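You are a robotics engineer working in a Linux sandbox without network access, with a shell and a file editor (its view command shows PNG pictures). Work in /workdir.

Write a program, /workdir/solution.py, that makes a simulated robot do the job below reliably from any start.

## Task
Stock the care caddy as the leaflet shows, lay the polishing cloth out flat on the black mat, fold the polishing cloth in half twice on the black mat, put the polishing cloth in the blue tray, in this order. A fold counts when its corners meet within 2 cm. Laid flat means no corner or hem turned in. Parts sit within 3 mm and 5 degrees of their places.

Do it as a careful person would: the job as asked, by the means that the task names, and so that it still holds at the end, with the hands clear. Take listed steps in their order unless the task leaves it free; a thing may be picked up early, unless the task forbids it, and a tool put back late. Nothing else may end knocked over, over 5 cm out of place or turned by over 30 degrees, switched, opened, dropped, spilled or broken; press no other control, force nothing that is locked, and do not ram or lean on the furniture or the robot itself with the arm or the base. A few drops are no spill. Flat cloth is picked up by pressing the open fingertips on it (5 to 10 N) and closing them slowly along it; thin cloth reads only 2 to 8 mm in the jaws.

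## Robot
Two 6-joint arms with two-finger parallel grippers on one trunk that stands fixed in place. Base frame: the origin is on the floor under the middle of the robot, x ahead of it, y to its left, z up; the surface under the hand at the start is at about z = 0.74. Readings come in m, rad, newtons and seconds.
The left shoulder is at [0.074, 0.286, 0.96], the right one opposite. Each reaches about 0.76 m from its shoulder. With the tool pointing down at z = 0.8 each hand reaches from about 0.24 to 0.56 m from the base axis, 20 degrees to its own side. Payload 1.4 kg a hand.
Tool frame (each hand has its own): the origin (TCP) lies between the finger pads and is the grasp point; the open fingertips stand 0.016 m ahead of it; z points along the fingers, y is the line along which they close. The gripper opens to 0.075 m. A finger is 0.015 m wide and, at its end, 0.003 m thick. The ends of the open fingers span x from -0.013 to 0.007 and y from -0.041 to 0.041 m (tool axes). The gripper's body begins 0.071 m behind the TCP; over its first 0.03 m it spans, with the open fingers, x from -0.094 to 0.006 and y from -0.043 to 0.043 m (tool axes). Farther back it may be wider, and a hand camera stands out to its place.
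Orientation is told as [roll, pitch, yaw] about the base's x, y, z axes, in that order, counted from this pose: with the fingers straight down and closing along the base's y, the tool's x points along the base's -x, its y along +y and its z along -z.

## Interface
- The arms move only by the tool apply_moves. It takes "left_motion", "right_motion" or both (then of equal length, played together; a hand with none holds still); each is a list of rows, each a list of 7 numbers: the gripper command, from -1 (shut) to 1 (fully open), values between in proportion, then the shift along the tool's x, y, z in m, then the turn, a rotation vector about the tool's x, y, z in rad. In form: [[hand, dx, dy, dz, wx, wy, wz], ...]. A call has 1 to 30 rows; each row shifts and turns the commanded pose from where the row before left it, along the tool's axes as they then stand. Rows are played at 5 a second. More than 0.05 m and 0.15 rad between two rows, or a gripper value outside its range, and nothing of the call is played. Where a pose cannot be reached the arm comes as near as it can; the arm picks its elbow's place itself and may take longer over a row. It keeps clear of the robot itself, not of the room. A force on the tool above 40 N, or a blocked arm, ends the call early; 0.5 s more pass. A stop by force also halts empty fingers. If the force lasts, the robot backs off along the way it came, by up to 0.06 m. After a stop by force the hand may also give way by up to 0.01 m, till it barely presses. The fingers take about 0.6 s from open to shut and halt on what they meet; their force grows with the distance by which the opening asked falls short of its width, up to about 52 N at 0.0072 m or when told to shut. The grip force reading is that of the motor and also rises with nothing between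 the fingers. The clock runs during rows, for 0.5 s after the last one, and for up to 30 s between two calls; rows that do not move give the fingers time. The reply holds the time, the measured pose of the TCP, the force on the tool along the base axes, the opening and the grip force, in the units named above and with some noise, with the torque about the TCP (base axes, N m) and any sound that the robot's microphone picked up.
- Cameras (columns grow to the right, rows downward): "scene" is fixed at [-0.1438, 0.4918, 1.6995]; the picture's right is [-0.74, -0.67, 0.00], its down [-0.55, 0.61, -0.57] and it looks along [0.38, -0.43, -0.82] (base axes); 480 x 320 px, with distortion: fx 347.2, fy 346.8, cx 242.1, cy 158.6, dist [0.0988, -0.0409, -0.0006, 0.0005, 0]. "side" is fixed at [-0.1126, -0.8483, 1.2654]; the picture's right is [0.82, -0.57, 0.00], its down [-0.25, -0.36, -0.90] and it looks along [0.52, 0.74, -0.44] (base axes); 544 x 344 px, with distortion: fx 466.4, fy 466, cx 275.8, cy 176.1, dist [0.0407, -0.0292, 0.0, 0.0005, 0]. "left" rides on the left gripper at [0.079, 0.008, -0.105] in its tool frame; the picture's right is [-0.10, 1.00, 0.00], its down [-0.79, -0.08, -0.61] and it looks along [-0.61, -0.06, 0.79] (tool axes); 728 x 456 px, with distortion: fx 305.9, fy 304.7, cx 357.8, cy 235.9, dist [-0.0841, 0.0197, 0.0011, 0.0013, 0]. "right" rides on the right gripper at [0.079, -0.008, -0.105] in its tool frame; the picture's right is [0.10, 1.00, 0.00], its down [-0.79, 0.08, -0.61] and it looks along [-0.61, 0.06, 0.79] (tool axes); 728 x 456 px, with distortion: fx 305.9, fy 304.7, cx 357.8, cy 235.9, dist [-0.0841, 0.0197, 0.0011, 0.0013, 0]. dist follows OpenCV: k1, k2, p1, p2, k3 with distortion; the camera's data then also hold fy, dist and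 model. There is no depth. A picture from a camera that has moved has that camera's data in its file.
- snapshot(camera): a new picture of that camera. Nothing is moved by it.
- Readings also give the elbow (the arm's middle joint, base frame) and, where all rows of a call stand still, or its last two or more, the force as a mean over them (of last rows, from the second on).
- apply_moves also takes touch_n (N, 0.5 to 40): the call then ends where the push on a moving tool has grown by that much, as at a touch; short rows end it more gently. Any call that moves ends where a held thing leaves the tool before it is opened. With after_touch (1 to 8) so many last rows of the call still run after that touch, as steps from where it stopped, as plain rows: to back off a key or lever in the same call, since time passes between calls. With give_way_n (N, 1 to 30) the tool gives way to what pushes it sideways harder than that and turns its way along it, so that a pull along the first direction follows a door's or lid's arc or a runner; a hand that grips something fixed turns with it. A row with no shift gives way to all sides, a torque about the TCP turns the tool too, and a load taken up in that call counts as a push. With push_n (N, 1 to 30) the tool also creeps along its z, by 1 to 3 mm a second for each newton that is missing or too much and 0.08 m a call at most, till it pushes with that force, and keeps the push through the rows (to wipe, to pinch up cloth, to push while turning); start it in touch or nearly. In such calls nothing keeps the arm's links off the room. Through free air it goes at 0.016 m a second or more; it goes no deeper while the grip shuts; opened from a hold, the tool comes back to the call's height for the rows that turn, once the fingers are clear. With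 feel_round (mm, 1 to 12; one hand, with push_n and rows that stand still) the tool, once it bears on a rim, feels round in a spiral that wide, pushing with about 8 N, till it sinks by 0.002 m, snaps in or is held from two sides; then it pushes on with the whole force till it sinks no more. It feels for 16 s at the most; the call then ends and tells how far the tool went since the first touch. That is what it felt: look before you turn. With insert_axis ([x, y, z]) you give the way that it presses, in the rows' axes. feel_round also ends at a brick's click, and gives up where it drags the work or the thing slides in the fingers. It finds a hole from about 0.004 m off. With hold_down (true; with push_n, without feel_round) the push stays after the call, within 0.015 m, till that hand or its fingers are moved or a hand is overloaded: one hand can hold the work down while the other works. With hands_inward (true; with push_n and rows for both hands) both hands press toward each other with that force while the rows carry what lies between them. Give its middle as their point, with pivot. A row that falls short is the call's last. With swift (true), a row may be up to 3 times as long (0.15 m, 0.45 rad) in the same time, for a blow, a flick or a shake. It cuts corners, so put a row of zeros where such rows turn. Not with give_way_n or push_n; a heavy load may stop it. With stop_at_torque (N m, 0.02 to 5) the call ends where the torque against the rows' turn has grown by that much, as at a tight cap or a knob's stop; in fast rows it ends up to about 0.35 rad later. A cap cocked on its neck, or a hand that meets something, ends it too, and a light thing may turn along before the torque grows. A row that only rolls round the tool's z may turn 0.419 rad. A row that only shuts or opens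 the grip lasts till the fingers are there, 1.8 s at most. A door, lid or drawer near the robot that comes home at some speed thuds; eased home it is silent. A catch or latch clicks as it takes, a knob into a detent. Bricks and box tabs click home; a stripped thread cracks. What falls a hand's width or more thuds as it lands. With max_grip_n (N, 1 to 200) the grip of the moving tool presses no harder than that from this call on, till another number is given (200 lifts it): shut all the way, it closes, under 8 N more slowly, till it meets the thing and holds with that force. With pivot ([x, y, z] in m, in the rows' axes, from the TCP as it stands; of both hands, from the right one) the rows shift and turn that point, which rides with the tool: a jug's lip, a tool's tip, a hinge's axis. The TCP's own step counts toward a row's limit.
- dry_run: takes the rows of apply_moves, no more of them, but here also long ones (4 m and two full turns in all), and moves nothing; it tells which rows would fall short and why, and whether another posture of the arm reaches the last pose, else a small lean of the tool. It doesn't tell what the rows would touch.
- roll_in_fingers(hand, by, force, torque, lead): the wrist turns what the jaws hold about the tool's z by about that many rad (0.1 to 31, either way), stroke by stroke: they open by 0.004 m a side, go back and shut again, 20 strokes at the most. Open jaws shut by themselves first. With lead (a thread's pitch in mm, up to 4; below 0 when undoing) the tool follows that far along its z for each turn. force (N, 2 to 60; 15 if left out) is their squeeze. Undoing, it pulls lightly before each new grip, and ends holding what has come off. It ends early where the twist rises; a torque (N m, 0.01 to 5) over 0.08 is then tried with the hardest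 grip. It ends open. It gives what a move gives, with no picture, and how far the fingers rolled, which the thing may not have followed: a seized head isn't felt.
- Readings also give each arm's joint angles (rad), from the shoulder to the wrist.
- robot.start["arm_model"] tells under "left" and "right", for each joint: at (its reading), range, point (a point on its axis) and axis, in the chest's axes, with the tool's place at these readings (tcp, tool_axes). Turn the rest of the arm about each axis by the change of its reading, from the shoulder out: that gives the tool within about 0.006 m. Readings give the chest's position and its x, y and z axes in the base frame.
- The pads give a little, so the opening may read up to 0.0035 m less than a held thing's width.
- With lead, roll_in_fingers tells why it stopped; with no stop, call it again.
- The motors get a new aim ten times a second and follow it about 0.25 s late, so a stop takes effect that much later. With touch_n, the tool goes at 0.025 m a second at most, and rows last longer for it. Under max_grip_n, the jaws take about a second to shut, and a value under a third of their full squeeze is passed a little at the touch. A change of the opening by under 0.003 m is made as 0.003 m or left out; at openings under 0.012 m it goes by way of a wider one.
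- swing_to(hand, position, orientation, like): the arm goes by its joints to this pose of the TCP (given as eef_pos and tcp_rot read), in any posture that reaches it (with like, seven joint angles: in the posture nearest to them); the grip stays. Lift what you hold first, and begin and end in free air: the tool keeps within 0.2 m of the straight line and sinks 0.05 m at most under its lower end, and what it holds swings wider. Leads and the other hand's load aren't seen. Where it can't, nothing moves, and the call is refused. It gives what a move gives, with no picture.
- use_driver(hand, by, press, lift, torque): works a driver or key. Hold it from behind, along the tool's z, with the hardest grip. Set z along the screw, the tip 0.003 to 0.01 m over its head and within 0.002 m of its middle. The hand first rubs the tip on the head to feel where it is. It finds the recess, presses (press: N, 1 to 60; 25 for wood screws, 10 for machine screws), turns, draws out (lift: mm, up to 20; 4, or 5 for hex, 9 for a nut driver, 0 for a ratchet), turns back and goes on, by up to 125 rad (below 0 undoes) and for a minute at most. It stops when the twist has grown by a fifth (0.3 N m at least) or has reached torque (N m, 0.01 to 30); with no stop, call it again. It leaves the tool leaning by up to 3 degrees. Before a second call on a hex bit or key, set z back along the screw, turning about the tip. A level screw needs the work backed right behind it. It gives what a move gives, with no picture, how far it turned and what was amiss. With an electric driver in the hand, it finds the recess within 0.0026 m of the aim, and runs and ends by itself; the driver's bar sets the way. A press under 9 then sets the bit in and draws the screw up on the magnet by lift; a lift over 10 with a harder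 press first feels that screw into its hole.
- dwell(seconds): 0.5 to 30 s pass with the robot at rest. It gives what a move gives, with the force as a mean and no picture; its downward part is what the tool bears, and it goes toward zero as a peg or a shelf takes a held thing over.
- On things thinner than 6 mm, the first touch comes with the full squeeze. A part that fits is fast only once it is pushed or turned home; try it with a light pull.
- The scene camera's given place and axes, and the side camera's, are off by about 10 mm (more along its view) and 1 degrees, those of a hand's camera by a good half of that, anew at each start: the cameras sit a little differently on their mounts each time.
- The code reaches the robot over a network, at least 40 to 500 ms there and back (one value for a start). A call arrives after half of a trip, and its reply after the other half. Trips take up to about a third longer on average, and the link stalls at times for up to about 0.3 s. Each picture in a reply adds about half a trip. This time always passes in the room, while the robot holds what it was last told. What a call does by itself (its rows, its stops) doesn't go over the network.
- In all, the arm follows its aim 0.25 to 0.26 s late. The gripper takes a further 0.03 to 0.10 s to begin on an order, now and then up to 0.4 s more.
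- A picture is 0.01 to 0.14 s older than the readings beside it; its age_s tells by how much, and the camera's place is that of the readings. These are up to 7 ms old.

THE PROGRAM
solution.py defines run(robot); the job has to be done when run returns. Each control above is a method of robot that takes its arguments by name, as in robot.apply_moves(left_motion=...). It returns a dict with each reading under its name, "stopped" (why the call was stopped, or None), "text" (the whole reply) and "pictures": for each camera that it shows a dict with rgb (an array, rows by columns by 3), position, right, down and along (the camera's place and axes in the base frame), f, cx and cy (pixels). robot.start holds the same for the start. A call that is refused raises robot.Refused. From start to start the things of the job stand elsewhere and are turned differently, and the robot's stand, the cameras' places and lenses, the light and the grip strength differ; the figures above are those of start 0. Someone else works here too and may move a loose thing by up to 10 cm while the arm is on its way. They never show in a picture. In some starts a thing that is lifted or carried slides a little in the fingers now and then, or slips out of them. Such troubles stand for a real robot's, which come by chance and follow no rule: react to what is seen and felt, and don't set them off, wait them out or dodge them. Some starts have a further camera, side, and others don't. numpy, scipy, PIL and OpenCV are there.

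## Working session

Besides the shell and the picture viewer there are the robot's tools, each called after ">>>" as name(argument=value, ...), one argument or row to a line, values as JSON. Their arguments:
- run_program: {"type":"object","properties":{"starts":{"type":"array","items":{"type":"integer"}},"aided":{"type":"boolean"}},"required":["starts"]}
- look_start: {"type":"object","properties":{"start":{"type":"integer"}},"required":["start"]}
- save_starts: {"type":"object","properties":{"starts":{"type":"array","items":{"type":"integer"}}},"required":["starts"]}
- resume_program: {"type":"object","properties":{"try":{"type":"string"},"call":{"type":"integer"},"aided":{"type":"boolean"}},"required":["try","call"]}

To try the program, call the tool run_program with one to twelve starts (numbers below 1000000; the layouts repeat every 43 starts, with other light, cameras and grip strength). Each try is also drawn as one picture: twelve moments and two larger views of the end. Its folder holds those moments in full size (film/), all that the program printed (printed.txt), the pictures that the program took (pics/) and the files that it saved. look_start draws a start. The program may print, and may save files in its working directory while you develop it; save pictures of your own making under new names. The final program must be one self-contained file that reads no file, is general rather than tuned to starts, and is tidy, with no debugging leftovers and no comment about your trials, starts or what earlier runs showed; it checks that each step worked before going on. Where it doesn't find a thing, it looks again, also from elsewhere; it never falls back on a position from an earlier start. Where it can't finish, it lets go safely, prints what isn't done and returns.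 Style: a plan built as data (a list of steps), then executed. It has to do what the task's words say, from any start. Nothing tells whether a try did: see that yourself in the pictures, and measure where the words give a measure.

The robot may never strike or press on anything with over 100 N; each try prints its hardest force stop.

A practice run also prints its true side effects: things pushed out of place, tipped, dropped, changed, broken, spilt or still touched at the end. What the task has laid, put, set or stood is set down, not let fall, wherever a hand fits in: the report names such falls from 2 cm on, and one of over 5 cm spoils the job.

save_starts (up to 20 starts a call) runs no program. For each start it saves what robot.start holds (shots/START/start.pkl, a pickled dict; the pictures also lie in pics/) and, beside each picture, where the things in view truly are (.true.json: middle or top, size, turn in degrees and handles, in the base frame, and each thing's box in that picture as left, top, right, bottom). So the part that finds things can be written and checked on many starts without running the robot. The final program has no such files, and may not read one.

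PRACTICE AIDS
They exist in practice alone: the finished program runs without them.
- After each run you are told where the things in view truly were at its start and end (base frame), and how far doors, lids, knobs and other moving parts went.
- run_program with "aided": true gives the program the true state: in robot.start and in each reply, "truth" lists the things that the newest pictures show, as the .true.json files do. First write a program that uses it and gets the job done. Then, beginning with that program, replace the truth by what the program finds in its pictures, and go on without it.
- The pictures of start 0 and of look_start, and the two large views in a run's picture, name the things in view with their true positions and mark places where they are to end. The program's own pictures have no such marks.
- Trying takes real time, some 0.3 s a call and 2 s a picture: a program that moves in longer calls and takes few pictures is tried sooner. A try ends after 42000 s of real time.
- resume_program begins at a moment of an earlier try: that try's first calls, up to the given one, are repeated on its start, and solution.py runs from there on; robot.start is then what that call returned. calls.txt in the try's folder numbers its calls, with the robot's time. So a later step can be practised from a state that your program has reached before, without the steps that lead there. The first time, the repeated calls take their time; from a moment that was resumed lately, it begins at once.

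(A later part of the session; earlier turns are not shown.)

```bash
cd /workdir; cat src/k_spreading.py
```

```text
class Spreading(ClothHands):
    """Laying the cloth out flat: hanging it up and laying it down till it is open, then seeing to its corners."""

    SIDE_LENGTH, HANG = 0.283, 0.265
    CORNER_HANDS = ("right", "right", "left", "left")

    def __init__(self, cell):
        super().__init__(cell)
        self.luck = np.random.default_rng(0)
        self.spent, self.tried, self.areas, self.passed = [], [], [], set()

    def best_place(self):
        """Where on the mat the middle of the open cloth is easiest to reach."""
        return np.clip([0.42, 0.0, MAT_Z], self.middle - [0.028, 0.02, 0], self.middle + [0.028, 0.02, 0])

    def doubtful(self, quad):
        """The corners that may be turned in."""
        return [i for i in np.argsort(-quad.blunt) if quad.missing[i] > 0.018 or i not in self.passed and max(quad.blunt[i], 0.6 * quad.missing[i]) > 0.0055]

    def is_flat(self):
        quad = self.quad
        return (self.seen.area > 0.078 and self.on_mat() and not self.doubtful(quad) and quad.sides.min() > 0.274 and quad.dent < 0.009
                and abs(quad.yaw) < 0.25 and apart(quad.middle, self.best_place()) < 0.05)

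    def grasp(self, tip):
        return Grasp(self.on_ground(tip.point + self.DEPTH * tip.inward), tip.inward, tip.point)

    def aim(self, side, tip):
        """How far a close picture shows a tip of the cloth from where it was seen."""
        cloth = self.close_up(side, tip)
        off = min((cloth.outline - tip) * [1, 1, 0], key=np.linalg.norm, default=UP)
        if np.linalg.norm(off) > 0.04:
            raise Hindered("the cloth is not where it was seen")
        offs = [(near.point - tip) * [1, 1, 0] for near in cloth.tips() if apart(near.point, tip + off) < 0.025]
        return min(offs, key=np.linalg.norm, default=off * (np.linalg.norm(off) > 0.012))

    def take(self, team):
        """Pinches with each hand, and once more with one that missed."""
        self.hover({track.side: track.poses[0] for track in team}, self.WIDTH)
        for deeper in (0.0, 0.008):
            held = self.pinch({track.side: shifted(track.poses[0], self.aim(track.side, track.grasp.tip) + deeper * track.grasp.inward)
                               for track in team})
            team = [track for track in team if track.side not in held]
            if not team:
                return
            self.cell.move({track.side: self.cell.above(track.side, track.poses[0], 0.065) for track in team},
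                           {track.side: grip_for(self.WIDTH) for track in team}, rest=2)
        raise Hindered("the cloth did not come up in the fingers")

    def stretch(self):
        """Draws the hands apart till the cloth is taut between them; returns their distance."""
        def spread():
            return apart(self.cell.tips("left"), self.cell.tips("right"))

        asked = spread()
        while asked < 0.44 and all(self.holds(side) for side in SIDES):
            stopped = self.cell.shift({side: [0, hand.sign * 0.012, 0] for side, hand in self.hands.items()}, speed=0.1)
            asked += 0.024
            pull = (self.hands["right"].force[1] - self.hands["left"].force[1]) / 2
            if stopped or (asked - spread() > 0.015 and pull > 2.3) or asked - spread() > 0.035:
                return spread() - 0.006 - 0.002 * max(pull - 2, 0)
        return spread()

    @staticmethod
    def descent(start, end, hang):
        """Points from which a hanging cloth lands with its tail at start, and is drawn out and dragged on to end."""
        along, length = unit((end - start) * [1, 1, 0]), apart(start, end)
        profile = [(0.0, 1.08), (0.04, 0.92), (0.2, 0.76), (0.55, 0.5), (0.88, 0.25), (1.04, 0.13)]
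        points = [at_height(start + min(run * hang, length - 0.03) * along, MAT_Z + rise * hang) for run, rise in profile]
        return points + [at_height(end - 0.008 * along, MAT_Z + 0.018), end]

    def laying(self, side, width, way):
        """One hand's stations as both lay down a cloth held this wide, away from the robot (way 1) or toward it."""
        end = self.best_place() + [0.125 * way, self.hands[side].sign * width / 2, 0.001]
        start = np.array([max(self.middle[0] - 0.26, 0.215) if way > 0 else self.middle[0] + 0.2, *end[1:]])
        return [(point, 1.0) for point in self.descent(start, end, self.HANG)]

    def hanging_teams(self, pair, width):
        """Teams that take the cloth by a left and a right place, turn it square and lay it down as it trails."""
        edge, low = pair[0].point - pair[1].point, (pair[0].point + pair[1].point) / 2
        swing = wrap(math.pi / 2 - heading(edge))
        options = [self.options(side, grasp.point, heading(grasp.inward))[:9] for side, grasp in zip(SIDES, pair)]
        trailing = np.cross(unit(edge), self.seen.middle - low)[2]
        teams = []
        for way in (1, -1) if abs(swing) < 2.1 else ():
            tracks = {}
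            for side, grasp, choices in zip(SIDES, pair, options):
                sign, laying = self.hands[side].sign, self.laying(side, width, way)
                top = np.array([min(laying[0][0][0], 0.55), self.best_place()[1], 1.07])
                stations = [(at_height(low + share * (top - low), low[2] + share ** 0.6 * (top[2] - low[2]))
                             + sign * (0.5 - 0.04 * share) * rot(share * swing * UP) @ edge, share) for share in (0.15, 0.4, 0.7, 1.0)]
                askew = wrap(heading(grasp.inward) - heading(-sign * edge))
                tracks[side] = [self.track(side, grasp, option, stations + laying, swing + np.clip(askew, -1, 1) - askew) for option in choices]
            teams += [(cost + 0.3 * abs(swing) + np.clip(-60 * way * trailing, 0, 3), team) for cost, team in self.teams(tracks)]
        return teams

    def hang(self, first, second, width):
        """Takes the cloth up taut between both hands, and lays it down on the mat."""
        cell = self.cell
        team = self.pick([team for pair in ((first, second), (second, first)) for team in self.hanging_teams(pair, width) if team[0] < 3.5])
        yield
        self.take(team)
        self.carry({track.side: track.poses[1:5] for track in team}, 0.2)
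        width, way = self.stretch(), np.sign(team[0].poses[-1][0, 3] - self.middle[0])
        poses = {track.side: self.along(track.side, self.laying(track.side, width, way), heading(track.poses[0][:3, 1]) - math.pi / 2 + track.turn, 0, 0)
                 for track in team}
        if None in poses.values() or not cell.can(poses, 0.0):
            poses = {track.side: track.poses[5:] for track in team}
        self.carry(poses, 0.15)
        self.spent = [cell.tips(side) for side in SIDES]
        self.let_go({track.side: track.inward() for track in team})

    def drape(self, grasp, hang=0.37):
        """Hangs the cloth from one place and draws it out across the mat."""
        teams = []
        for side in SIDES:
            options, tracks = self.options(side, grasp.point, heading(grasp.inward))[:4], []
            for direction in np.radians([-90, -115, -70, 90, 115, 70]):
                along, turn = level(direction), wrap(direction + math.pi - heading(grasp.inward))
                end = self.middle + 0.004 * UP + 0.4 * hang * along + [np.clip(0.41 - self.middle[0], -0.05, 0.05), 0, 0]
                descent = self.descent(end - 1.2 * hang * along, end, hang)
                tail = np.array([at_height(point, MAT_Z + 0.01) for point in descent[:3]])
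                snags = sum(thing.distance(tail).min() < 0.03 for thing in self.cell.room.things.values())
                stations = [(at_height(grasp.point + share * (descent[0] - grasp.point), grasp.point[2] + share ** 0.5 * hang), share)
                            for share in (0.1, 0.35, 0.65)] + [(point, 1.0) for point in descent]
                tracks += [self.track(side, grasp, (cost + (1.1 - part) * abs(turn) + snags + abs(along[0]) / 2, yaw, lean), stations, part * turn)
                           for cost, yaw, lean in options for part in (1.0, 0.5)]
            teams += self.teams({side: tracks})
        track, = self.pick(teams)
        yield
        self.take([track])
        self.carry({track.side: track.poses[1:]}, 0.2)
        self.spent, self.areas = [], []
        self.let_go({track.side: track.inward()})

    def beside(self, tip):
        """A grasp some way along the longer straight edge that runs from a tip, or None if it has no such edge."""
        run, way = max((self.seen.straight_run(tip.index, way), way) for way in (-1, 1))
        index = tip.index + way * min(run - 12, 110)
        inward = np.cross(UP, unit(self.seen.at(index + 10) - self.seen.at(index - 10)))
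        return Grasp(self.on_ground(self.seen.at(index) + 0.016 * inward), unit(inward + tip.inward), tip.point) if run > 70 else None

    def liftings(self):
        """Ways to take the cloth up and lay it down again, as (promise, action, its grasps)."""
        cloth = self.seen
        tips = cloth.tips()
        stuck = len(self.areas) > 3 and max(self.areas[-3:]) < min(max(self.areas[:-3]) + 0.003, 0.06)
        rim = [Tip(cloth.at(i), np.cross(UP, unit(cloth.at(i + 15) - cloth.at(i - 15))), i, 0.03) for i in range(0, len(cloth.outline), 90)]
        heaped = self.cell.ground(cloth.middle) < MAT_Z
        found = [((0.6 if stuck else 0.1) * tip.chance * (0.1 if heaped and tip.inward[0] < -0.1 else 1), self.drape, [self.grasp(tip)])
                 for tip in tips + rim]
        for first, second in () if heaped else itertools.combinations(tips, 2):
            length = apart(first.point, second.point)
            if 0.15 < length <= 0.31:
                found.append((cloth.hem_chance(first, second), self.hang, [self.grasp(first), self.grasp(second), 0.24]))
            for end, corner in ((first, second), (second, first)) if length > 0.29 and cloth.area < 0.06 else ():
                if self.beside(corner):
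                    found.append((0.4 * corner.chance, self.hang, [self.grasp(end), self.beside(corner), 0.3]))
        return found

    def freshness(self, grasps):
        """Less than 1 for places at which the cloth was last held, or could not be taken."""
        used = [sum(apart(grasp.point, point) < 0.05 for point in self.spent) for grasp in grasps if isinstance(grasp, Grasp)]
        return 0.8 ** sum(used) * 0.3 ** min(used)

    def pull_corners(self, ends):
        """Presses each hand on a corner and draws it out; ends tells where each lies, its way inward and where it belongs."""
        def team_for(tips, inset=0.018):
            return self.pick(self.teams({side: self.strokes(side, at_height(tips[side] + inset * inward, MAT_Z), at_height(goal + inset * inward, MAT_Z))
                                         for side, (_, inward, goal) in ends.items()}), 0.0)

        self.hover({track.side: track.poses[0] for track in team_for({side: end[0] for side, end in ends.items()})}, 0.05, 0.08)
        self.slide(team_for({side: self.tip_in(self.close_up(side, tip), tip, -inward) for side, (tip, inward, _) in ends.items()}))

    def tauten(self, quad):
        """Draws out both diagonals, and with that moves the cloth toward its best place."""
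        off = self.best_place() - quad.middle
        middle, yaw = quad.middle + off * min(1.0, 0.04 / np.linalg.norm(off)), quad.yaw - np.clip(quad.yaw, -0.2, 0.2)
        outwards = level(yaw + np.radians([-135, -45, 45, 135]))
        goals, tips = middle + (self.SIDE_LENGTH / math.sqrt(2) + 0.006) * outwards, quad.corners
        for diagonal in sorted([(0, 2), (1, 3)], key=lambda pair: apart(*quad.corners[list(pair)])):
            self.pull_corners({self.CORNER_HANDS[i]: (tips[i], -outwards[i], goals[i]) for i in diagonal})
            tips = middle + (quad.corners - quad.middle) @ rot((quad.yaw - yaw) * UP)

    def inspect(self, side, corner, inward):
        """A corner's tip and how blunt it is, as seen from over the cloth, from where one that only stands up looks whole."""
        spot = corner + 0.075 * inward
        poses = [with_tips_at(spot, tool_axes(yaw, lean)) for _, yaw, lean in self.options(side, spot, heading(inward) + math.pi / 2) if level(yaw) @ inward < 0.3]
        track, = self.pick(self.teams({side: [Track(side, Grasp(spot, inward), 0.0, [pose]) for pose in poses]}), OPEN_WIDTH)
        self.hover({side: track.poses[0]}, OPEN_WIDTH, 0.075)
        cloth = self.close_up(side, corner)
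        tip = self.tip_in(cloth, corner + 0.01 * inward, -inward, 0.05)
        edge = cloth.outline[np.linalg.norm(cloth.outline - tip, axis=1) < 0.05]
        say('   blunt', round(1000 * cloth.bluntness(tip, inward), 1))
        return at_height(edge[(edge - tip) @ inward < 0.005].mean(axis=0), MAT_Z), cloth.bluntness(tip, inward)

    def skim(self, side, start, end, inward, rise):
        """Feels for the cloth at start, and passes the shut fingertips to end this high above it."""
        cell, hand = self.cell, self.hands[side]
        track, = self.pick(self.teams({side: self.strokes(side, start, end, heading(inward) + math.pi / 2)}), 0.0)
        self.hover({side: track.poses[0]}, 0.0, 0.035)
        self.touch({side: track.poses[0]}, 3.0)
        height = hand.pose[2, 3] + rise
        cell.shift({side: (rise + 0.003) * UP})
        for share in [0.0] + [1 / 7] * 7:
            cell.shift({side: share * (end - start) + 0.8 * (height - hand.pose[2, 3]) * UP}, speed=0.08)
        self.lift_off([side])

    def turn_out(self, quad, i):
        """Looks closely at a corner, and brushes it open if it is turned over."""
        side, corner, inward = self.CORNER_HANDS[i], at_height(quad.corners[i], MAT_Z), quad.inwards[i]
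        for rise in (0.003, 0.0015, None):
            tip, blunt = self.inspect(side, corner, inward)
            if blunt < 0.0065 and quad.missing[i] < 0.018 or blunt < 0.005:
                return self.passed.add(i)
            if rise:
                self.skim(side, tip + (max(blunt, quad.missing[i]) + 0.022) * inward, tip - (quad.missing[i] + 0.022) * inward, inward, rise)

    def scrape(self, quad, side):
        """Draws one side of the cloth out over the mat's edge and back, which strips out whatever is tucked under it."""
        ends = [i for i in range(4) if self.CORNER_HANDS[i] == side]
        out, hem = np.array([0.0, self.hands[side].sign, 0.0]), quad.corners[ends].mean(axis=0)
        tucked = np.clip(max(1.5 * quad.missing[ends].max(), self.SIDE_LENGTH - quad.sides[1::2].min()), 0.025, 0.06)
        run = MAT_HALF[1] - np.min((quad.corners[ends] - self.middle) @ out) + tucked + 0.012
        self.drag([side], hem - max(tucked + 0.025, run + (hem - self.middle) @ out - MAT_HALF[1] + 0.012) * out, run * out)
        self.drag([other_side(side)], 2 * quad.middle - hem + (run + 0.03) * out, -(run + (quad.middle - self.middle) @ out) * out)

    def remedies(self, quad):
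        """What may be done for a nearly flat cloth without lifting it, best first."""
        if self.seen.area < 0.062 or quad.fill < 0.86 or quad.missing.max() > 0.04 or abs(quad.yaw) > 0.4:
            return []
        turned = self.doubtful(quad)
        sides = sorted(SIDES, key=lambda side: -sum(quad.blunt[i] for i in range(4) if self.CORNER_HANDS[i] == side))
        narrow = quad.sides[1::2].min() < 0.268 and quad.size[0] > 0.265 or quad.dent > 0.009 and quad.sides.min() > 0.268
        hems = [(self.scrape, side) for side in sides if narrow]
        if self.seen.area < 0.072 or quad.sides.min() < 0.24:
            return hems
        corners = [(self.turn_out, i) for i in turned] + [(self.scrape, self.CORNER_HANDS[i]) for i in turned]
        first = corners + [(self.tauten,)] if quad.sides.min() > 0.265 else [(self.tauten,)] + corners
        return first + hems + first + [(self.turn_out, i) for i in turned if quad.blunt[i] < 0.01] * 2

    def dress(self):
        """Does the next of these that has not been tried since the cloth was laid; false if none is left."""
        remedies = self.remedies(self.quad)
        for place, remedy in enumerate(remedies):
            if self.tried.count(remedy) < remedies[:place + 1].count(remedy):
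                self.tried.append(remedy)
                say('  act', remedy[0].__name__, remedy[1:])
                remedy[0](self.quad, *remedy[1:])
                return True
        return False

    def lift(self):
        """Takes the cloth up and lays it down again, in the most promising way that the hands can go."""
        self.areas.append(self.seen.area)
        chosen = sorted(((promise * self.freshness(grasps) * self.luck.uniform(0.8, 1.2), action, grasps)
                         for promise, action, grasps in self.liftings()), key=lambda choice: -choice[0])
        for promise, action, grasps in chosen[:14]:
            moves = action(*grasps)
            try:
                next(moves)
            except Hindered:
                say('  no plan', action.__name__, round(promise, 2))
                continue
            say('  act', action.__name__, round(promise, 2), [label(g) for g in grasps])
            self.spent += [grasp.point for grasp in grasps[:2]]
            self.tried, self.passed = [], set()
            return next(moves, None)
        raise Trouble("the polishing cloth lies where the hands cannot take it")

    def spread(self):
        if not self.dress():
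            self.lift()
```

```bash
cd /workdir; cat src/h_cloth_hands.py src/g_cloth_sight.py
```

```text
class Grasp:
    """A place to pinch the cloth, the way into the cloth from there, and the tip that it was measured from."""

    def __init__(self, point, inward, tip=None):
        self.point, self.inward, self.tip = np.array(point, float), inward, tip


class Track:
    """One hand's way with the cloth: its poses from the pinch on, and how far it turns on the way."""

    def __init__(self, side, grasp, cost, poses, turn=0.0):
        self.side, self.grasp, self.cost, self.poses, self.turn = side, grasp, cost, poses, turn
        self.bulk = None

    def inward(self):
        return rot(self.turn * UP) @ self.grasp.inward


class ClothHands:
    """Finding the cloth, and pinching, sliding and releasing it."""

    WIDTH, FORCE, DEPTH = 0.045, 7.0, 0.026

    def __init__(self, cell):
        self.cell, self.hands = cell, cell.hands
        self.seen = self.quad = None

    @property
    def middle(self):
        return at_height(self.cell.mat.place, MAT_Z)

    def on_ground(self, point):
        return at_height(point, self.cell.ground(point))

    def footprint(self, views, centre, half, step=0.001):
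        things, walls = [[thing for name, thing in self.cell.room.things.items() if name in names] for names in ([*HOLES, "caddy"], ["leaflet"])]
        return Footprint(views, centre, half, self.cell.ground(centre) + 0.003, things, step, walls)

    def close_up(self, side, centre, half=0.1):
        return self.footprint([self.cell.look(side)], centre, half)

    @staticmethod
    def tip_in(cloth, near, outward, within=0.045):
        tip = cloth.outermost(near, outward, within)
        if tip is None:
            raise Hindered("the cloth is not where it was seen")
        return tip

    def view_of_mat(self, side):
        """A picture, set right by the mat's edges where it shows them."""
        view, mat = self.cell.look(side), self.cell.mat
        cloth = ndimage.binary_dilation(view.cached(clothiness) > 0.7, iterations=6)
        seen = sight(view, mat, mat.place, (10, 5, 3), [0.008] * 3 + [0.015] * 3, cloth)
        if seen and seen[2] > 0.6:
            view.pose = view.tool @ nudge(seen[0]) @ view.mount
        return view

    def look_round(self, centre, views):
        """The cloth near this point, from as many more pictures as it takes to see all its edge."""
        side = "left" if centre[1] > self.middle[1] else "right"
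        for back, yaw in [(0.16, -0.35), (0.13, 0.45), (0.05, -1.1), (0.05, 1.1)]:
            views = views + [self.cell.look_at(side, centre, back, 0.22, yaw)]
            cloth = self.footprint(views, centre, 0.26)
            if len(views) > 1 and cloth.free.all():
                break
        return cloth

    def find(self):
        """Looks for the cloth on the mat, and round the mat if it is not there."""
        cell, (x, y, _) = self.cell, self.middle
        with contextlib.suppress(Hindered):
            cell.travel({side: cell.stance(side, [max(x - 0.06, 0.27), y + hand.sign * 0.21, 1.06], -hand.sign * 0.9)
                         for side, hand in self.hands.items()}, dict.fromkeys(SIDES, OPEN_WIDTH), rest=1)
        views = [self.view_of_mat(side) for side in SIDES]
        rough = self.footprint(views, self.middle, 0.56, 0.004)
        places = [rough.middle] * bool(rough.area > 0.006) + list(self.middle + [[0.12, 0.36, 0], [-0.1, 0.36, 0], [0, -0.3, 0], [-0.15, 0, 0]])
        for place in places:
            on_mat = cell.ground(place) == MAT_Z
            self.seen = self.footprint(views, place, 0.28)
            if not (on_mat and self.seen.area > 0.006 and self.seen.free.all()):
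                self.seen = self.look_round(place, views * on_mat)
            if self.seen.area > 0.006:
                self.quad = Quad(self.seen)
                return
        raise Trouble("the polishing cloth was not found")

    def on_mat(self):
        return bool(np.all(np.abs(apply(inverse(level_frame(self.cell.mat.place)), self.seen.outline)[:, :2]) < MAT_HALF))

    def holds(self, side):
        return self.hands[side].grip < -0.9 and 0.0005 < self.hands[side].width < 0.03

    def on_table(self, side, points, yaws, width):
        """For each yaw, the least lean (nan if there is none) at which both fingertips can stand on this point, or on each of several."""
        leans, fitting = np.radians([0, 8, 16, -8, 24, 32, -16, 40]), True
        for point in np.atleast_2d(points):
            poses = with_tips_at(point, tool_axes(np.asarray(yaws, float)[:, None], leans))
            beyond = shifted(poses, 0.025 * UP + 0.012 * level(self.cell.radial(side, point)))
            fitting &= (self.cell.room_at(side, poses, width + 0.005) > 0.002) & (self.cell.room_at(side, beyond, width) > 0.002)
        return np.where(fitting.any(axis=1), leans[fitting.argmax(axis=1)], np.nan)

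    def options(self, side, points, ridge, width=WIDTH):
        """Ways to set the fingers on these points, as (cost, yaw, lean); best with the ridge between them along that heading."""
        radial = self.cell.radial(side, np.atleast_2d(points)[0])
        yaws = radial + wrap(ridge - radial + np.radians(np.arange(0, 360, 15)))
        return sorted((0.5 * abs(wrap(yaw - ridge, math.pi)) + 0.8 * abs(lean) + 0.1 * abs(yaw - radial), yaw, lean)
                      for yaw, lean in zip(yaws, self.on_table(side, points, yaws, width)) if np.isfinite(lean))

    def along(self, side, stations, yaw, lean, turn):
        """Poses through stations (point, share of the turn done); the last stands on the table. None if out of reach."""
        poses = []
        for point, share in stations[:-1]:
            poses.append(self.cell.leaning(side, point, tool_axes(yaw + share * turn, lean * max(0.0, 1 - 2 * share))))
            if poses[-1] is None:
                return None
        end = stations[-1][0]
        last = self.on_table(side, end, [yaw + turn], 0.03)[0]
        if np.isfinite(last):
            return poses + [with_tips_at(end, tool_axes(yaw + turn, last))]
        last = self.cell.leaning(side, end + 0.008 * UP, tool_axes(yaw + turn), width=0.03)
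        return None if last is None else poses + [last]

    def track(self, side, grasp, option, stations, turn=0.0):
        cost, yaw, lean = option
        poses = self.along(side, stations, yaw, lean, turn) if stations else []
        if poses is None:
            return None
        poses = [with_tips_at(grasp.point, tool_axes(yaw, lean))] + poses
        return Track(side, grasp, cost + 0.8 * math.acos(min(1.0, -poses[-1][2, 2])) + 3 * abs(poses[-1][2, 1]), poses, turn)

    def teams(self, tracks, count=3):
        """The cheapest few choices (cost, a track for each hand that has any) in which the arms keep clear of each other."""
        waiting = {side: [Track(side, None, 0.0, [self.cell.home(side)])] for side in SIDES if side not in tracks}
        pairs = itertools.product(*[filter(None, {**tracks, **waiting}[side]) for side in SIDES])
        found = []
        for pair in sorted(pairs, key=lambda pair: pair[0].cost + pair[1].cost):
            for track in pair:
                track.bulk = track.bulk or self.cell.bulk_at(track.side, track.poses, self.WIDTH)
            if between(pair[0].bulk, pair[1].bulk).min() > 0.012:
                found.append((pair[0].cost + pair[1].cost, [track for track in pair if track.grasp]))
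                if len(found) == count:
                    break
        return found

    def pick(self, teams, width=WIDTH):
        """The cheapest of these teams that the robot itself lets through."""
        for _, team in sorted(teams, key=lambda team: team[0])[:8]:
            closer = {track.side: [0, -0.015 * self.hands[track.side].sign * (len(team) - 1), 0] for track in team}
            if self.cell.can({track.side: [shifted(track.poses[0], closer[track.side])] + track.poses for track in team}, width):
                return team
        raise Hindered("the hands cannot get at the cloth there")

    def hover(self, poses, width, height=0.065):
        """Brings the fingers over these poses at that width; a hand with none goes home."""
        cell = self.cell
        goals = {side: cell.above(side, poses[side], height) if side in poses else cell.home(side) for side in SIDES}
        cell.travel(goals, dict.fromkeys(poses, width), rest=1)

    def approach(self, poses):
        """Brings the fingertips exactly over these poses, close above the cloth."""
        self.cell.move({side: [raised(pose, 0.018), raised(pose, 0.009)] for side, pose in poses.items()}, speed=0.12, rest=1)
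        self.cell.rig.trim(list(poses))

    def bear(self, poses, force):
        """Leans on both fingertips alike, with about this force."""
        for _ in range(2):
            goals = {}
            for side, pose in poses.items():
                hand, now = self.hands[side], self.cell.pose(side)
                over = hand.force[2] - force
                turn = rot((rotvec(pose[:3, :3] @ now[:3, :3].T) @ now[:3, 0]) * now[:3, 0])
                goals[side] = with_tips_at(tips_of(hand.goal) + np.clip(over / (1200 if over > 0 else 450), -0.012, 0.012) * UP, turn @ hand.goal[:3, :3])
            self.cell.rig.go(goals, rest=1)

    def touch(self, poses, force):
        """Lets the shut fingertips creep down at these poses till they bear on the cloth."""
        self.approach(poses)
        self.cell.move({side: raised(pose, 0.002) for side, pose in poses.items()}, speed=0.12)
        self.cell.rig.play({side: [(self.hands[side].goal, -1.0)] * 4 for side in poses}, push_n=force)

    def gather(self, sides, width):
        """Closes the pressed fingers slowly along the cloth."""
        hands = {side: self.hands[side] for side in sides}
        grips = [grip_for(w) for w in np.linspace(width, 0.006, round(width / 0.009))] + [-1.0]
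        for _ in range(2):
            if not self.cell.rig.play({side: [(hand.goal, grip) for grip in grips if grip <= max(hand.grip, -1.0)] for side, hand in hands.items()}):
                break

    def ungather(self, sides, width):
        """Opens the pressed fingers along the cloth, which draws it flat again."""
        self.cell.rig.play({side: [(self.hands[side].goal, grip_for(w)) for w in np.linspace(0.008, width + 0.008, 6)] for side in sides})

    def take_up(self, poses, lift):
        """Lifts the shut fingers from these poses. Returns the hands that hold the cloth."""
        goals = {side: raised(pose, lift) if lift < 0.02 else self.cell.above(side, pose, lift) for side, pose in poses.items()}
        self.cell.move(goals, dict.fromkeys(poses, -1.0), speed=0.12, persist=True)
        return [side for side in poses if self.holds(side)]

    def press(self, poses, force):
        self.approach(poses)
        self.cell.move(poses, speed=0.12, rest=2)
        self.bear(poses, force)

    def pinch(self, poses, width=WIDTH, force=FORCE, lift=0.04):
        """Presses the open fingertips on the cloth, closes them and lifts a little. Returns the hands that hold it."""
        self.press(poses, force)
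        self.gather(poses, width)
        return self.take_up(poses, lift)

    def carry(self, ways, speed=0.13):
        """Takes the hands through these poses, and on past any that they cannot quite reach."""
        while self.cell.move(ways, speed=speed, persist=True) and self.cell.rig.legs_left:
            ways = {side: way[-self.cell.rig.legs_left:] for side, way in ways.items()}

    def lower(self, sides):
        """Brings those of these hands that hold the cloth in the air over the mat, and down."""
        cell, ways = self.cell, {}
        for side in sides:
            point = cell.tips(side)
            if self.holds(side) and point[2] > MAT_Z + 0.03:
                spot = np.clip(point, np.maximum(self.middle - 0.16, [0.3, -1, 0]), self.middle + 0.16)
                ways[side] = [cell.stance(side, at_height(spot, z), heading(cell.pose(side)[:3, 1]) - math.pi / 2) for z in (point[2], MAT_Z + 0.008)]
        if ways:
            self.carry(ways)

    def lift_off(self, sides):
        self.cell.move({side: self.cell.above(side, self.cell.pose(side), 0.06) for side in sides}, persist=True)

    def let_go(self, inwards, width=WIDTH, wipe=0.0):
        """Opens the fingers on the table, the inner one staying where it is; wipes outward by so much, and lifts them."""
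        cell, paths = self.cell, {}
        self.lower(inwards)
        for side, inward in inwards.items():
            closing = cell.pose(side)[:3, 1] * [1, 1, 0]
            away = -width / 2 * (closing @ inward) * closing
            paths[side] = [(shifted(self.hands[side].goal, share * away), grip_for(share * width)) for share in (0.25, 0.5, 0.75, 1, 1)]
        if cell.rig.play(paths):
            cell.set_grips(dict.fromkeys(inwards, grip_for(width)), 3)
        if wipe:
            cell.shift({side: 0.006 * UP - wipe * inward for side, inward in inwards.items()}, speed=0.06)
        self.lift_off(inwards)

    def put_down(self):
        """Lowers whatever the hands hold to the mat, and opens them."""
        holding = [side for side in SIDES if self.holds(side)]
        if holding:
            self.let_go(dict.fromkeys(holding, np.zeros(3)))

    def strokes(self, side, start, end, yaw=None):
        """Tracks on which the shut fingertips slide along the table from start to end, best at this yaw."""
        return [Track(side, Grasp(start, unit(start - end)), cost, [with_tips_at(point, tool_axes(yaw, lean)) for point in (start, end)])
                for cost, yaw, lean in self.options(side, [start, end], self.cell.radial(side, start) if yaw is None else yaw, 0.01)[:9]]

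    def slide(self, team, force=4.0):
        """Presses the shut fingertips on the cloth and draws it along their tracks."""
        self.hover({track.side: track.poses[0] for track in team}, 0.0, 0.035)
        self.touch({track.side: track.poses[0] for track in team}, force)
        self.cell.shift({track.side: (track.poses[1] - track.poses[0])[:3, 3] for track in team}, speed=0.06, push_n=force)
        self.lift_off([track.side for track in team])

    def drag(self, sides, start, by):
        """One of these hands draws the cloth along from a point."""
        start = at_height(start, MAT_Z)
        self.slide(self.pick([team for side in sides for team in self.teams({side: self.strokes(side, start, start + by)})], 0.0))


class Tip:
    """A pointed place on the cloth's outline, the way into the cloth from it, and the chance that it is a corner."""

    def __init__(self, point, inward, index, chance=1.0):
        self.point, self.inward, self.index, self.chance = point, inward, index, chance


class Footprint:
    """The cloth as seen from above, put together from pictures."""

    def __init__(self, views, centre, half, z, things=(), step=0.001, walls=()):
        self.grid, self.step = level_grid([*centre[:2], 0], (half, half), step, z), step
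        lowest = np.full(self.grid.shape[:2], np.inf, np.float32)
        for view in views:
            pixels = view.project(self.grid)
            hidden = np.any([view.hidden] + [view.covered_by(thing.corners(), 4) for thing in things], axis=0)
            seen = sample((~hidden).astype(np.float32), pixels) > 0.99
            lowest = np.where(seen, np.minimum(lowest, sample(view.cached(clothiness), pixels)), lowest)
        for wall in walls:
            lowest[wall.distance(self.grid) < 0] = 0
        self.known = np.isfinite(lowest)
        mask = cv2.morphologyEx((self.known & (lowest > 1)).astype(np.uint8), cv2.MORPH_OPEN, None)
        count, labels, stats, _ = cv2.connectedComponentsWithStats(mask)
        self.area, self.middle, self.outline, self.free = 0.0, np.array(centre), np.zeros((0, 3)), np.zeros(0, bool)
        if count > 1:
            self.mask = ndimage.binary_fill_holes(labels == 1 + np.argmax(stats[1:, cv2.CC_STAT_AREA]))
            self.area = self.mask.sum() * step ** 2
            self.middle = self.grid[self.mask].mean(axis=0)
            self.trace()

    def trace(self):
        """The outline, anticlockwise at even steps, and which of its points are truly the cloth's edge."""
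        contour = max(cv2.findContours(self.mask.astype(np.uint8), cv2.RETR_EXTERNAL, cv2.CHAIN_APPROX_NONE)[0], key=len)[:, 0]
        free = ndimage.binary_erosion(self.known, iterations=3)[contour[:, 1], contour[:, 0]]
        points = ndimage.gaussian_filter1d(self.grid[contour[:, 1], contour[:, 0]], 1.0, axis=0, mode="wrap")
        if np.cross(points - self.middle, np.roll(points, -1, axis=0) - self.middle)[:, 2].sum() < 0:
            points, free = points[::-1], free[::-1]
        run = np.r_[0, np.cumsum(np.linalg.norm(np.diff(points, axis=0, append=points[:1]), axis=1))]
        at = np.arange(0, run[-1], self.step)
        self.outline = np.column_stack([np.interp(at, run, np.r_[column, column[0]]) for column in points.T])
        self.free = np.interp(at, run, np.r_[free, free[0]]) > 0.99

    def at(self, index):
        return self.outline[index % len(self.outline)]

    def straight_run(self, index, way, tolerance=0.004):
        """For how many steps the outline runs straight on from a point."""
        best = 0
        for length in range(20, min(320, len(self.outline) // 2), 5):
            piece = self.at(index + way * np.arange(3, length))
            if np.ptp(piece @ np.cross(UP, unit(piece[-1] - piece[0]))) > tolerance + 0.02 * length * self.step:
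                break
            best = length
        return best

    def tips(self, span=22, widest=2.3):
        if len(self.outline) < 6 * span:
            return []
        back, ahead = (np.roll(self.outline, k, axis=0) - self.outline for k in (span, -span))
        angles = np.arctan2(np.cross(ahead, back)[:, 2], np.sum(ahead * back, axis=1)) % (2 * math.pi)
        sharpest = angles == ndimage.minimum_filter1d(angles, 2 * span + 1, mode="wrap")
        clear = ndimage.minimum_filter1d(self.free, span + 1, mode="wrap")
        found = []
        for i in np.flatnonzero(sharpest & clear & (angles < widest)):
            inward = unit(unit(back[i]) + unit(ahead[i]))
            index = i - 8 + np.argmin(self.at(i + np.arange(-8, 9)) @ inward)
            around = self.mask[np.linalg.norm(self.grid - self.at(index), axis=2) < 0.05].mean()
            odds = math.exp(3.8 - 15.5 * around - 2.6 * max(angles[i] - 1.7, 0) + 34 * self.area)
            found.append(Tip(self.at(index), inward, index, odds / (1 + odds)))
        return found

    def hem_chance(self, first, second):
        """The chance that two tips are the ends of one hem."""
        length, count = apart(first.point, second.point), len(self.outline)
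        run = abs(wrap(first.index - second.index, count)) * self.step
        beside = (self.outline - first.point) @ np.cross(UP, unit(second.point - first.point))
        odds = 4 * first.chance * second.chance * math.exp(
            -18 * min(beside.max(), -beside.min()) - 40 * max(run - 0.3, 0) - 10 * max(0.26 - length, 0) - 89 * max(length - 0.285, 0))
        return odds / (1 + odds)

    def corner(self, near, inward, reach):
        """Where the two hems that run toward a place would meet, or None if they are not both in view."""
        offsets, meeting = self.outline[self.free] - near, np.array(near)
        hems = [rot(turn * UP) @ inward for turn in (math.pi / 4, -math.pi / 4)]
        for along, across in (hems, hems[::-1]):
            on_hem = (np.abs(offsets @ along - reach) < 0.03) & (np.abs(offsets @ across) < 0.03)
            if on_hem.sum() < 12:
                return None
            meeting += np.median(offsets[on_hem] @ across) * across
        return meeting

    def bluntness(self, near, inward, depth=0.01):
        """How much seems cut off the square corner near a place."""
        offsets = self.grid[self.mask] - near
        within = offsets[np.linalg.norm(offsets, axis=1) < 0.06] @ inward
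        return np.sum(within < within.min() + depth) * self.step ** 2 / (2 * depth) - depth / 2 if len(within) else 0.06

    def outermost(self, near, outward, within=0.045):
        """The point of the cloth's edge near a place that lies farthest in a direction, or None if it is not in view."""
        close = np.flatnonzero(np.linalg.norm((self.outline - near)[:, :2], axis=1) < within)
        index = close[np.argmax(self.outline[close] @ outward)] if len(close) else None
        return self.outline[index] if index is not None and self.free[index] and apart(self.outline[index], near) < within - 0.003 else None


class Quad:
    """The four straight sides that best fit a footprint; its corners go anticlockwise from the near right one."""

    def __init__(self, footprint):
        outline = footprint.outline
        box = cv2.boxPoints(cv2.minAreaRect((outline[:, :2] * 1000).astype(np.float32))) / 1000
        box = np.column_stack([box, outline[:4, 2]])
        box = box[np.argsort(heading(box - box.mean(axis=0)))]
        lines, self.dent = [], 0.0
        for start, end, last in zip(box, np.roll(box, -1, axis=0), np.roll(box, 1, axis=0)):
            along, across = [(outline - start) @ way / (way @ way) for way in (end - start, last - start)]
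            on_side = (np.abs(along - 0.5) < 0.36) & (across < 0.5)
            slope, offset = np.polyfit(along[on_side], across[on_side], 1) if on_side.sum() > 10 else (0, 0)
            lines.append(np.cross(*[at_height(start + s * (end - start) + (offset + slope * s) * (last - start), 1) for s in (0, 1)]))
            self.dent = max(self.dent, np.max((across - offset - slope * along)[on_side], initial=0) * apart(start, last))
        meetings = np.cross(lines, np.roll(lines, 1, axis=0))
        self.corners = np.array([at_height(point / point[2], box[0, 2]) for point in meetings])
        self.middle = self.corners.mean(axis=0)
        edges = np.roll(self.corners, -1, axis=0) - self.corners
        self.sides = np.linalg.norm(edges, axis=1)
        self.inwards = np.array([unit(unit(after) - unit(before)) for after, before in zip(edges, np.roll(edges, 1, axis=0))])
        self.missing = np.array([np.min((outline - corner) @ inward) for corner, inward in zip(self.corners, self.inwards)])
        self.blunt = np.array([footprint.bluntness(corner, inward) for corner, inward in zip(self.corners, self.inwards)])
        self.yaw = heading(edges[0] - edges[2] + np.cross(edges[1] - edges[3], UP))
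        self.size = np.array([self.sides[::2].mean(), self.sides[1::2].mean()])
        self.box = np.array([apart(*box[:2]), apart(*box[1:3])])
        self.fill = footprint.area / self.box.prod()


def clothiness(rgb):
    """Over 1 where the picture shows the yellow cloth."""
    yellow = yellowness(rgb)
    logs = log_colours(rgb)
    tint = np.median(np.append(yellow[(np.abs(yellow) < 0.25) & (np.abs(greenness(rgb)) < 0.1)], 0.0))
    glare = np.clip((np.exp(logs[..., :2].min(axis=2)) - 215) / 30, 0, 1)
    needed = 0.30 - 0.24 * glare
    return (np.minimum((yellow - tint) / needed, 3) * (logs[..., 0] > logs[..., 1] - 0.1)).astype(np.float32)
```

```bash
cd /workdir; cat dev/hooks.py; echo ------; cat dev/x_dev.py | head -120; echo -----; head -c 1500 runs/168_start217/calls.log; ls runs/ | tail -14; ls -d --full-time -l runs/07[1-4]* runs/09[6-7]* runs/16[5-7]*
```

```text
# ---------------- development hooks ----------------
import pickle, time, os, sys, traceback
np.set_printoptions(precision=3, suppress=True, linewidth=200)
_LOG = open('log.txt', 'w')
_STATE = dict(calls=0, truth={}, t0=time.time(), shots=0, t=0, label='G', was='')
def say(*a):
    print(f"[{_STATE['calls']} t{_STATE['t']} r{time.time()-_STATE['t0']:.0f}]", *a, file=_LOG, flush=True)
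def TR(name='polishing cloth'):
    return _STATE['truth'].get(name)
class Spy:
    def __init__(self, robot):
        self._r = robot; self.start = robot.start; self.Refused = robot.Refused
        _STATE['truth'].update({t['name']: t for t in robot.start.get('truth', [])})
    def __getattr__(self, name):
        f = getattr(self._r, name)
        def call(**kw):
            r = f(**kw); _STATE['calls'] += 1; _STATE['t'] = r.get('t', _STATE['t'])
            _STATE['truth'].update({t['name']: t for t in r.get('truth', [])})
            odd = {k: v for k, v in r.items() if k not in ('text', 'truth', 'pictures', 't', 'taken') and not k.startswith(('left_', 'right_', 'chest')) and 'joints allow' not in k and k != 'stops so far' and v is not None}
            if odd and name != 'dry_run': say('   note', name, {k: v for k, v in kw.items() if 'motion' not in k}, str(odd)[:330])
            if name == 'dry_run' and 'short' in r['text']: print(_STATE['calls'], 'DRY', {k: v for k, v in odd.items()}, file=_CALLS, flush=True)
            return r
        return call
    def __getstate__(self): return dict(start=self.start)
    def __setstate__(self, d): self.__dict__.update(d); self._r = None
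_look = Cell.look
def _spy_look(self, side, *a, **k):
    v = _look(self, side, *a, **k); _STATE['shots'] += 1
    os.makedirs('views', exist_ok=True)
    v.name = f"{_STATE['calls']:03d}_{side}"
    d = {k: x for k, x in v.__dict__.items() if k not in ('images', 'hidden', 'rgb')}
    d['png'] = cv2.imencode('.png', v.rgb)[1]; d['hid'] = np.packbits(v.hidden); d['truth'] = dict(_STATE['truth']); d['tag'] = _STATE.get('tag')
    d['tools'] = {s: self.pose(s) for s in SIDES}; d['widths'] = {s: self.hands[s].width for s in SIDES}; d['mat'] = None if self.mat is None else self.mat.place
    pickle.dump(d, open(f'views/{v.name}.pkl', 'wb'))
    return v
Cell.look = _spy_look
def tag(t): _STATE['tag'] = t
_CALLS = open('calls.log', 'w')
_take = Rig.take
def _spy_take(self, reply):
    r = _take(self, reply); c = _STATE.get('cell')
    if c: print(_STATE['calls'], _STATE['t'], sys._getframe(2).f_code.co_name, *[f"{s[0]} tips {((c.tips(s) - MAT_Z*UP)*1000).round().astype(int).tolist()} aim {((h.aim - h.pose)[:3, 3]*1000).round().astype(int).tolist()} F {h.force.round(1).tolist()} w {h.width*1000:.1f} tilt {c.pose(s)[2, 1]*1000:.0f} |".replace(', ', ',') for s, h in self.hands.items()], file=_CALLS, flush=True)
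    return r
Rig.take = _spy_take
_cell = Cell.__init__
def _spy_cell(self, robot): _cell(self, robot); _STATE['cell'] = self
Cell.__init__ = _spy_cell
------

I = lambda v: str((np.array(v)*1000).round().astype(int).tolist()).replace(' ', '')
def corners(): return np.array(TR()['own_corners'])
def label(g):
    if not isinstance(g, Grasp) or not TR(): return g if not isinstance(g, Grasp) else '?'
    d = np.linalg.norm((corners() - g.tip)[:, :2], axis=1); return f"{np.argmin(d)}{'' if np.sort(d)[1] > 0.035 else '+'}" if d.min() < 0.022 else '-'
def short_trace(): return ' | '.join(l.strip()[-70:] for l in traceback.format_exc().splitlines() if ('File' in l and 'solution' in l) or 'Error' in l)[-500:]
def state(h, t):
    if h.quad is None: return
    k = corners(); D = np.linalg.norm(k[:, None]-k[None], axis=2); f, q = h.seen, h.quad; more = ''
    if f.area > 0.06 or t[0] != 'S':
        ids = [int(np.argmin(np.linalg.norm(k-p, axis=1))) for p in q.corners]
        more = f"sides {I(q.sides)} fill {q.fill:.3f} dent {I(q.dent)} yaw {math.degrees(q.yaw):.0f} "
        if t[0] == 'S': more += f"off {I((q.middle-h.best_place())[:2])} miss {I(q.missing)} blunt {I(q.blunt)} true {I([(k[i]-p)@w for i, p, w in zip(ids, q.corners, q.inwards)])} z {I(k[ids, 2]-0.744)}"
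        else: more += f"box {I(q.box)} mat {int(h.on_mat())} " + (f"at {I(k - np.r_[k.mean(0)[:2], MAT_Z])} MAX {D.max()*1000:.0f} xy {np.linalg.norm((k[:, None]-k[None])[..., :2], axis=2).max()*1000:.0f}" if D.max() < 0.12 else "MEET " + str({f'{i}{j}': int(D[i, j]*1000) for i in range(4) for j in range(i) if D[i, j] < 0.12}).replace(' ', '').replace("'", '') + f" z {I(k[:, 2] - MAT_Z)} xy {I((k - q.middle)[:, :2])}")
        if t[0] == 'T': more += f" tray {I(np.abs(h.in_tray_axes(f.outline)).max(0))} mid {I(h.in_tray_axes(f.middle))} top {TR()['top_z']}"
    say('STATE', t, f"open {TR()['lies_open']} area {f.area:.4f}", more); checkpoint(h.cell, h)
def checkpoint(c, h=None):
    os.makedirs('ck', exist_ok=True)
    st = {k: v for k, v in c.rig.robot.start.items() if k != 'pictures'}
    if not os.path.exists('ck/start.pkl'): pickle.dump(dict(st, pictures={s: c.rig.robot.start['pictures'][s] for s in SIDES}), open('ck/start.pkl', 'wb'))
    more = dict(things={n: (type(t).__name__, t.__dict__) for n, t in c.room.things.items()}, tray=c.tray.place, caddy=c.caddy.place)
    if h is not None and hasattr(h, 'mem'): more['h'] = dict(mem=h.mem); more['quad'] = {k: v for k, v in h.quad.__dict__.items() if isinstance(v, (np.ndarray, float, int, list))}
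    k = _STATE['stocking']; more['loose'] = [p.name for p in k.loose]; more['poses'] = {p.name: v for p, v in k.poses.items()}
    pickle.dump(dict(hands={s: {k: v for k, v in h.__dict__.items() if k != 'arm'} for s, h in c.hands.items()}, errors={s: a.errors for s, a in c.arms.items()},
                     sightings=pickle.dumps([]), mat=c.mat.place, truth=dict(_STATE['truth']), calls=_STATE['calls'], **more), open(f"ck/{_STATE['calls']}.pkl", 'wb'))
def parts_by_truth(c):
    for p in PARTS:
        if TR(p.name): c.room.things[p.name] = p.post(standing(at_height(TR(p.name)['centre'], TR(p.name)['foot_top_z'][0])))
_KINDS = {'lay the': 'S', 'find the polishing': 'S', 'fold the polishing cloth in half again': 'G', 'fold the': 'F', 'put the': 'T'}
def kind(step): return next((v for k, v in _KINDS.items() if step.name.startswith(k)), None)
def begin(step):
    _STATE['n'] = _STATE.get('n', -1) + (kind(step) is not None); _STATE['label'] = f"{kind(step)}{_STATE['n']}" if kind(step) else ''
    tag(('over ' if step.name.startswith('find the pol') else 'do ') + _STATE['label'] if kind(step) else 'survey' if step.name.startswith('find') else 'stock')
def tag(t): _STATE['tag'] = 'over ' + _STATE['label'] if t == 'over' else t
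def after(step):
    if kind(step) and TR(): state(_STATE['cloth'], _STATE['label'])
    elif not kind(step) and _STATE['cell'].caddy is not None: checkpoint(_STATE['cell'])
_WORDS = next((l.split()[1:] for l in open('/workdir/dev/resume.txt') if l.strip() and l.split()[0] == os.path.basename(os.getcwd())[:3]), [])
def first_step(plan):
    c, h, k = _STATE['cell'], plan[6].actions[0][1].__self__, plan[1].put_down.__self__; _STATE.update(cloth=h, stocking=k)
    if _WORDS == ['cloth']:
        tag('survey'); c.survey(); parts_by_truth(c); return 6
    if not _WORDS: return 0
    d = pickle.load(open(f'/workdir/runs/{_WORDS[0]}/ck/{_WORDS[1]}.pkl', 'rb'))
    for s in SIDES: 'probe' in _WORDS[2] or c.hands[s].__dict__.update(d['hands'][s]); c.arms[s].errors = d['errors'][s]
    c.mat, c.tray, c.caddy = Mat(d['mat']), Tray(d['tray']), Caddy(d['caddy']); _STATE['truth'] = d['truth']; _STATE['calls'] = d['calls']
    for n, (cls, x) in d['things'].items(): t = globals()[cls].__new__(globals()[cls]); t.__dict__.update(x); c.room.things[n] = t
    h.__dict__.update(d.get('h', {}))
    if 'quad' in d: h.quad = Quad.__new__(Quad); h.quad.__dict__.update(d['quad'])
    if 'loose' in d: k.loose = [p for p in PARTS if p.name in d['loose']]; k.poses = {p: d['poses'][p.name] for p in PARTS if p.name in d['poses']}
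    def look(t='S'): _STATE['label'] = t + 'r'; tag('over'); h.find_in_tray() if t == 'T' else h.find(); state(h, t + 'r'); tag('do')
    def upto(n): del plan[n:]
    for n in ' '.join(_WORDS[2:]).split(';'):
        try: result = eval(n, dict(globals(), c=c, h=h, k=k, look=look, plan=plan, upto=upto))
        except Exception: say('ERROR', short_trace()); result = None; break
    return result if type(result) is int else len(plan)
def probe(h, places):
    c = h.cell; x, y, _ = h.middle
    c.travel({side: c.stance(side, [max(x - 0.06, 0.27), y + hand.sign * 0.21, 1.06], -hand.sign * 0.9) for side, hand in h.hands.items()}, dict.fromkeys(SIDES, OPEN_WIDTH), rest=1)
    class Done(Exception): pass
    def stop(poses, *a): raise Done(str({s: (round(math.degrees(heading(p[:3, 1]))) - 90, round(math.degrees(math.acos(-p[2, 2])))) for s, p in poses.items()}))
    h.hover = stop
    for dx, dy, yaw in places:
        q = h.quad = Quad.__new__(Quad); q.yaw = math.radians(yaw); q.middle = h.best_place() + [dx, dy, 0.003]
        q.corners = q.middle + 0.2 * level(q.yaw + np.radians([-135, -45, 45, 135]))
        try: h.fold_once()
        except Done as e: say('ok', dx, dy, yaw, e)
        except Hindered as e: say('no', dx, dy, yaw)
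STOPS, BESIDE, SHRINK, SHORT, WATCH, DEEP, ROLL, MODE = [], 0.024, 0.012, 0.047, True, 0.022, 0.35, 'D'
def nearest_truth(p):
    if not TR(): return ''
    d = p - corners(); return [I(x) for x in d[np.argsort(np.linalg.norm(d, axis=1))[:2]]]
SPARE, XE = 0.0, 0.325
AT = 0.052
def span(h):
    if not TR(): return np.zeros(2)
    k = corners(); o = np.argsort(k[:, 1]); pairs = [(a, b) for a in sorted(o[:2]) for b in o[2:] if (a - b) % 2]
    return np.array([apart(k[a], k[b]) for a, b in pairs][:2])
STRIP, INSIDE, NEAR, SLACK, RUN, FARLEAN, NEARLEAN = 0.012, 0.005, 0.011, 0.002, 0.18, 14, 0.22
HIGH, LAST, LEANS, INSET, UNDER, STROKE, BACK, WIPE = 1.0, 125, 0.9, 0.024, 0.032, 1.0, 0.016, (0.038, 0.055)
def stage(h, sides, name):
    if not TR() or not WATCH or (WATCH is not True and name not in WATCH): return
    t = _STATE.get('tag'); tag('st ' + name); [h.cell.look(s) for s in sides[:1]]; tag(t); k = corners(); o = np.mean([h.cell.tips(s) for s in sides], axis=0)
    say('   ST', name, *[f'{i}:' + I(k[i] - at_height(o, MAT_Z)) for i in range(4)], 'z', I(o[2] - MAT_Z), 'w', I([h.hands[s].width*10 for s in sides]), 'top', I(TR()['top_z'] - MAT_Z), 'F', h.hands[sides[0]].force.round(0))
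def knob(**k):
    for n, v in k.items(): setattr(Folding, n, v) if hasattr(Folding, n) else globals().update({n: v})
def pressed(h, pose, ahead):
    c = h.cell; _STATE['span'] = span(h)
    if TR() and WATCH: tag('st pressed'); say('   inside', I(10 * h.edge_beyond(apply(c.pose('left'), h.HEEL), ahead)), 'F', h.hands['left'].force.round(1), 'tilt', I(c.pose('left')[2, 1] - pose[2, 1])); tag('do'); _STATE['span'] = span(h)
_run = run
def run(robot):
    robot = Spy(robot)
    if len(_WORDS) > 1: robot.start = pickle.load(open(f'/workdir/runs/{_WORDS[0]}/ck/start.pkl', 'rb'))
    try: _run(robot)
    except Exception: say('CRASH', short_trace())
    say('END')
def part_truth(part):
    t = TR(part.name)
    return [I((np.array(t['centre']) - TR('care caddy')['centre'])[:2] - HOLES[part.name][:2]), t['foot_top_z'], t['tilt']] if t else []
-----
1 4.4 go l tips [270,328,190] aim [89,-82,9] F [1.2,0.6,-0.1] w 75.0 tilt 1 | r tips [270,-73,189] aim [-6,8,10] F [0.0,-0.2,-0.5] w 75.0 tilt -4 |
4 6.8 go l tips [269,257,298] aim [4,71,-109] F [0.3,0.0,-0.4] w 75.0 tilt 42 | r tips [271,-3,301] aim [0,-66,-116] F [-0.8,-1.8,-0.7] w 75.0 tilt -45 |
7 9.6 go l tips [270,267,168] aim [-6,-10,136] F [0.3,-0.9,1.3] w 75.0 tilt -1 | r tips [269,-12,169] aim [-3,7,130] F [-0.4,0.2,0.1] w 75.0 tilt -2 |
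10 13.2 go l tips [367,328,191] aim [-98,-58,-27] F [-1.6,-0.3,-0.7] w 75.0 tilt 1 | r tips [367,-71,190] aim [-96,58,-26] F [-0.9,-0.8,-0.8] w 75.0 tilt 1 |
13 20.4 go l tips [269,552,237] aim [95,-231,-40] F [-1.2,0.2,-1.1] w 75.0 tilt 6 | r tips [369,-64,197] aim [2,0,-1] F [0.0,-0.1,0.9] w 75.0 tilt -38 |
14 24.4 go l tips [269,552,237] aim [0,1,-1] F [-0.6,-0.8,-0.4] w 75.0 tilt 8 | r tips [254,-194,235] aim [114,125,-41] F [0.4,0.9,-0.1] w 75.0 tilt -1 |
18 27.6 go l tips [268,553,237] aim [0,1,-2] F [-0.7,-0.2,0.1] w 75.0 tilt 8 | r tips [287,-138,99] aim [-34,-54,138] F [-1.1,-0.4,-0.2] w 62.0 tilt 7 |
20 29.2 go l tips [268,553,237] aim [0,0,-2] F [-0.6,-0.8,-0.7] w 75.0 tilt 8 | r tips [289,-135,74] aim [-4,-4,21] F [-0.2,-0.1,0.9] w 62.0 tilt -4 |
21 30.7 go l tips [268,553,237] aim [0,0,-2] F [-0.7,-1.3,-1.4] w 75.0 tilt 8 | r tips [287,-135,40] aim [-2,0,31] F [-0.2,0.1,0.4] w 62.0 tilt -4 |
22 31.5 trim l tips [268,553,237] aim [0,0,-2] F [-0.3,-1.3,-0.3] w 75.0 tilt 8 | r tips [290,-132,41] aim [-6,-5,-6] F [-1.3,-0.166_start5
167_start5
168_start19
168_start217
168_start219
168_start235
168_start241
168_start248
168_start254
168_start256
168_start3
168_start4
168_start5
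168_start7
drwxr-xr-x 6 agent agent 4096 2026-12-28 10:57:44.833451163 +0000 runs/071_start10
drwxr-xr-x 6 agent agent 4096 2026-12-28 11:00:54.953458112 +0000 runs/072_start10
drwxr-xr-x 6 agent agent 4096 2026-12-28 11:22:18.053505008 +0000 runs/073_start9
drwxr-xr-x 6 agent agent 4096 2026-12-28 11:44:04.465552756 +0000 runs/074_start31
drwxr-xr-x 6 agent agent 4096 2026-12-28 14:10:00.281872774 +0000 runs/096_start31
drwxr-xr-x 6 agent agent 4096 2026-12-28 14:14:36.177882858 +0000 runs/097_start10
drwxr-xr-x 6 agent agent 4096 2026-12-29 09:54:44.572470848 +0000 runs/165_start5
drwxr-xr-x 6 agent agent 4096 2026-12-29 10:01:26.740485547 +0000 runs/166_start5
drwxr-xr-x 6 agent agent 4096 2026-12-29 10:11:32.792507697 +0000 runs/167_start5
```

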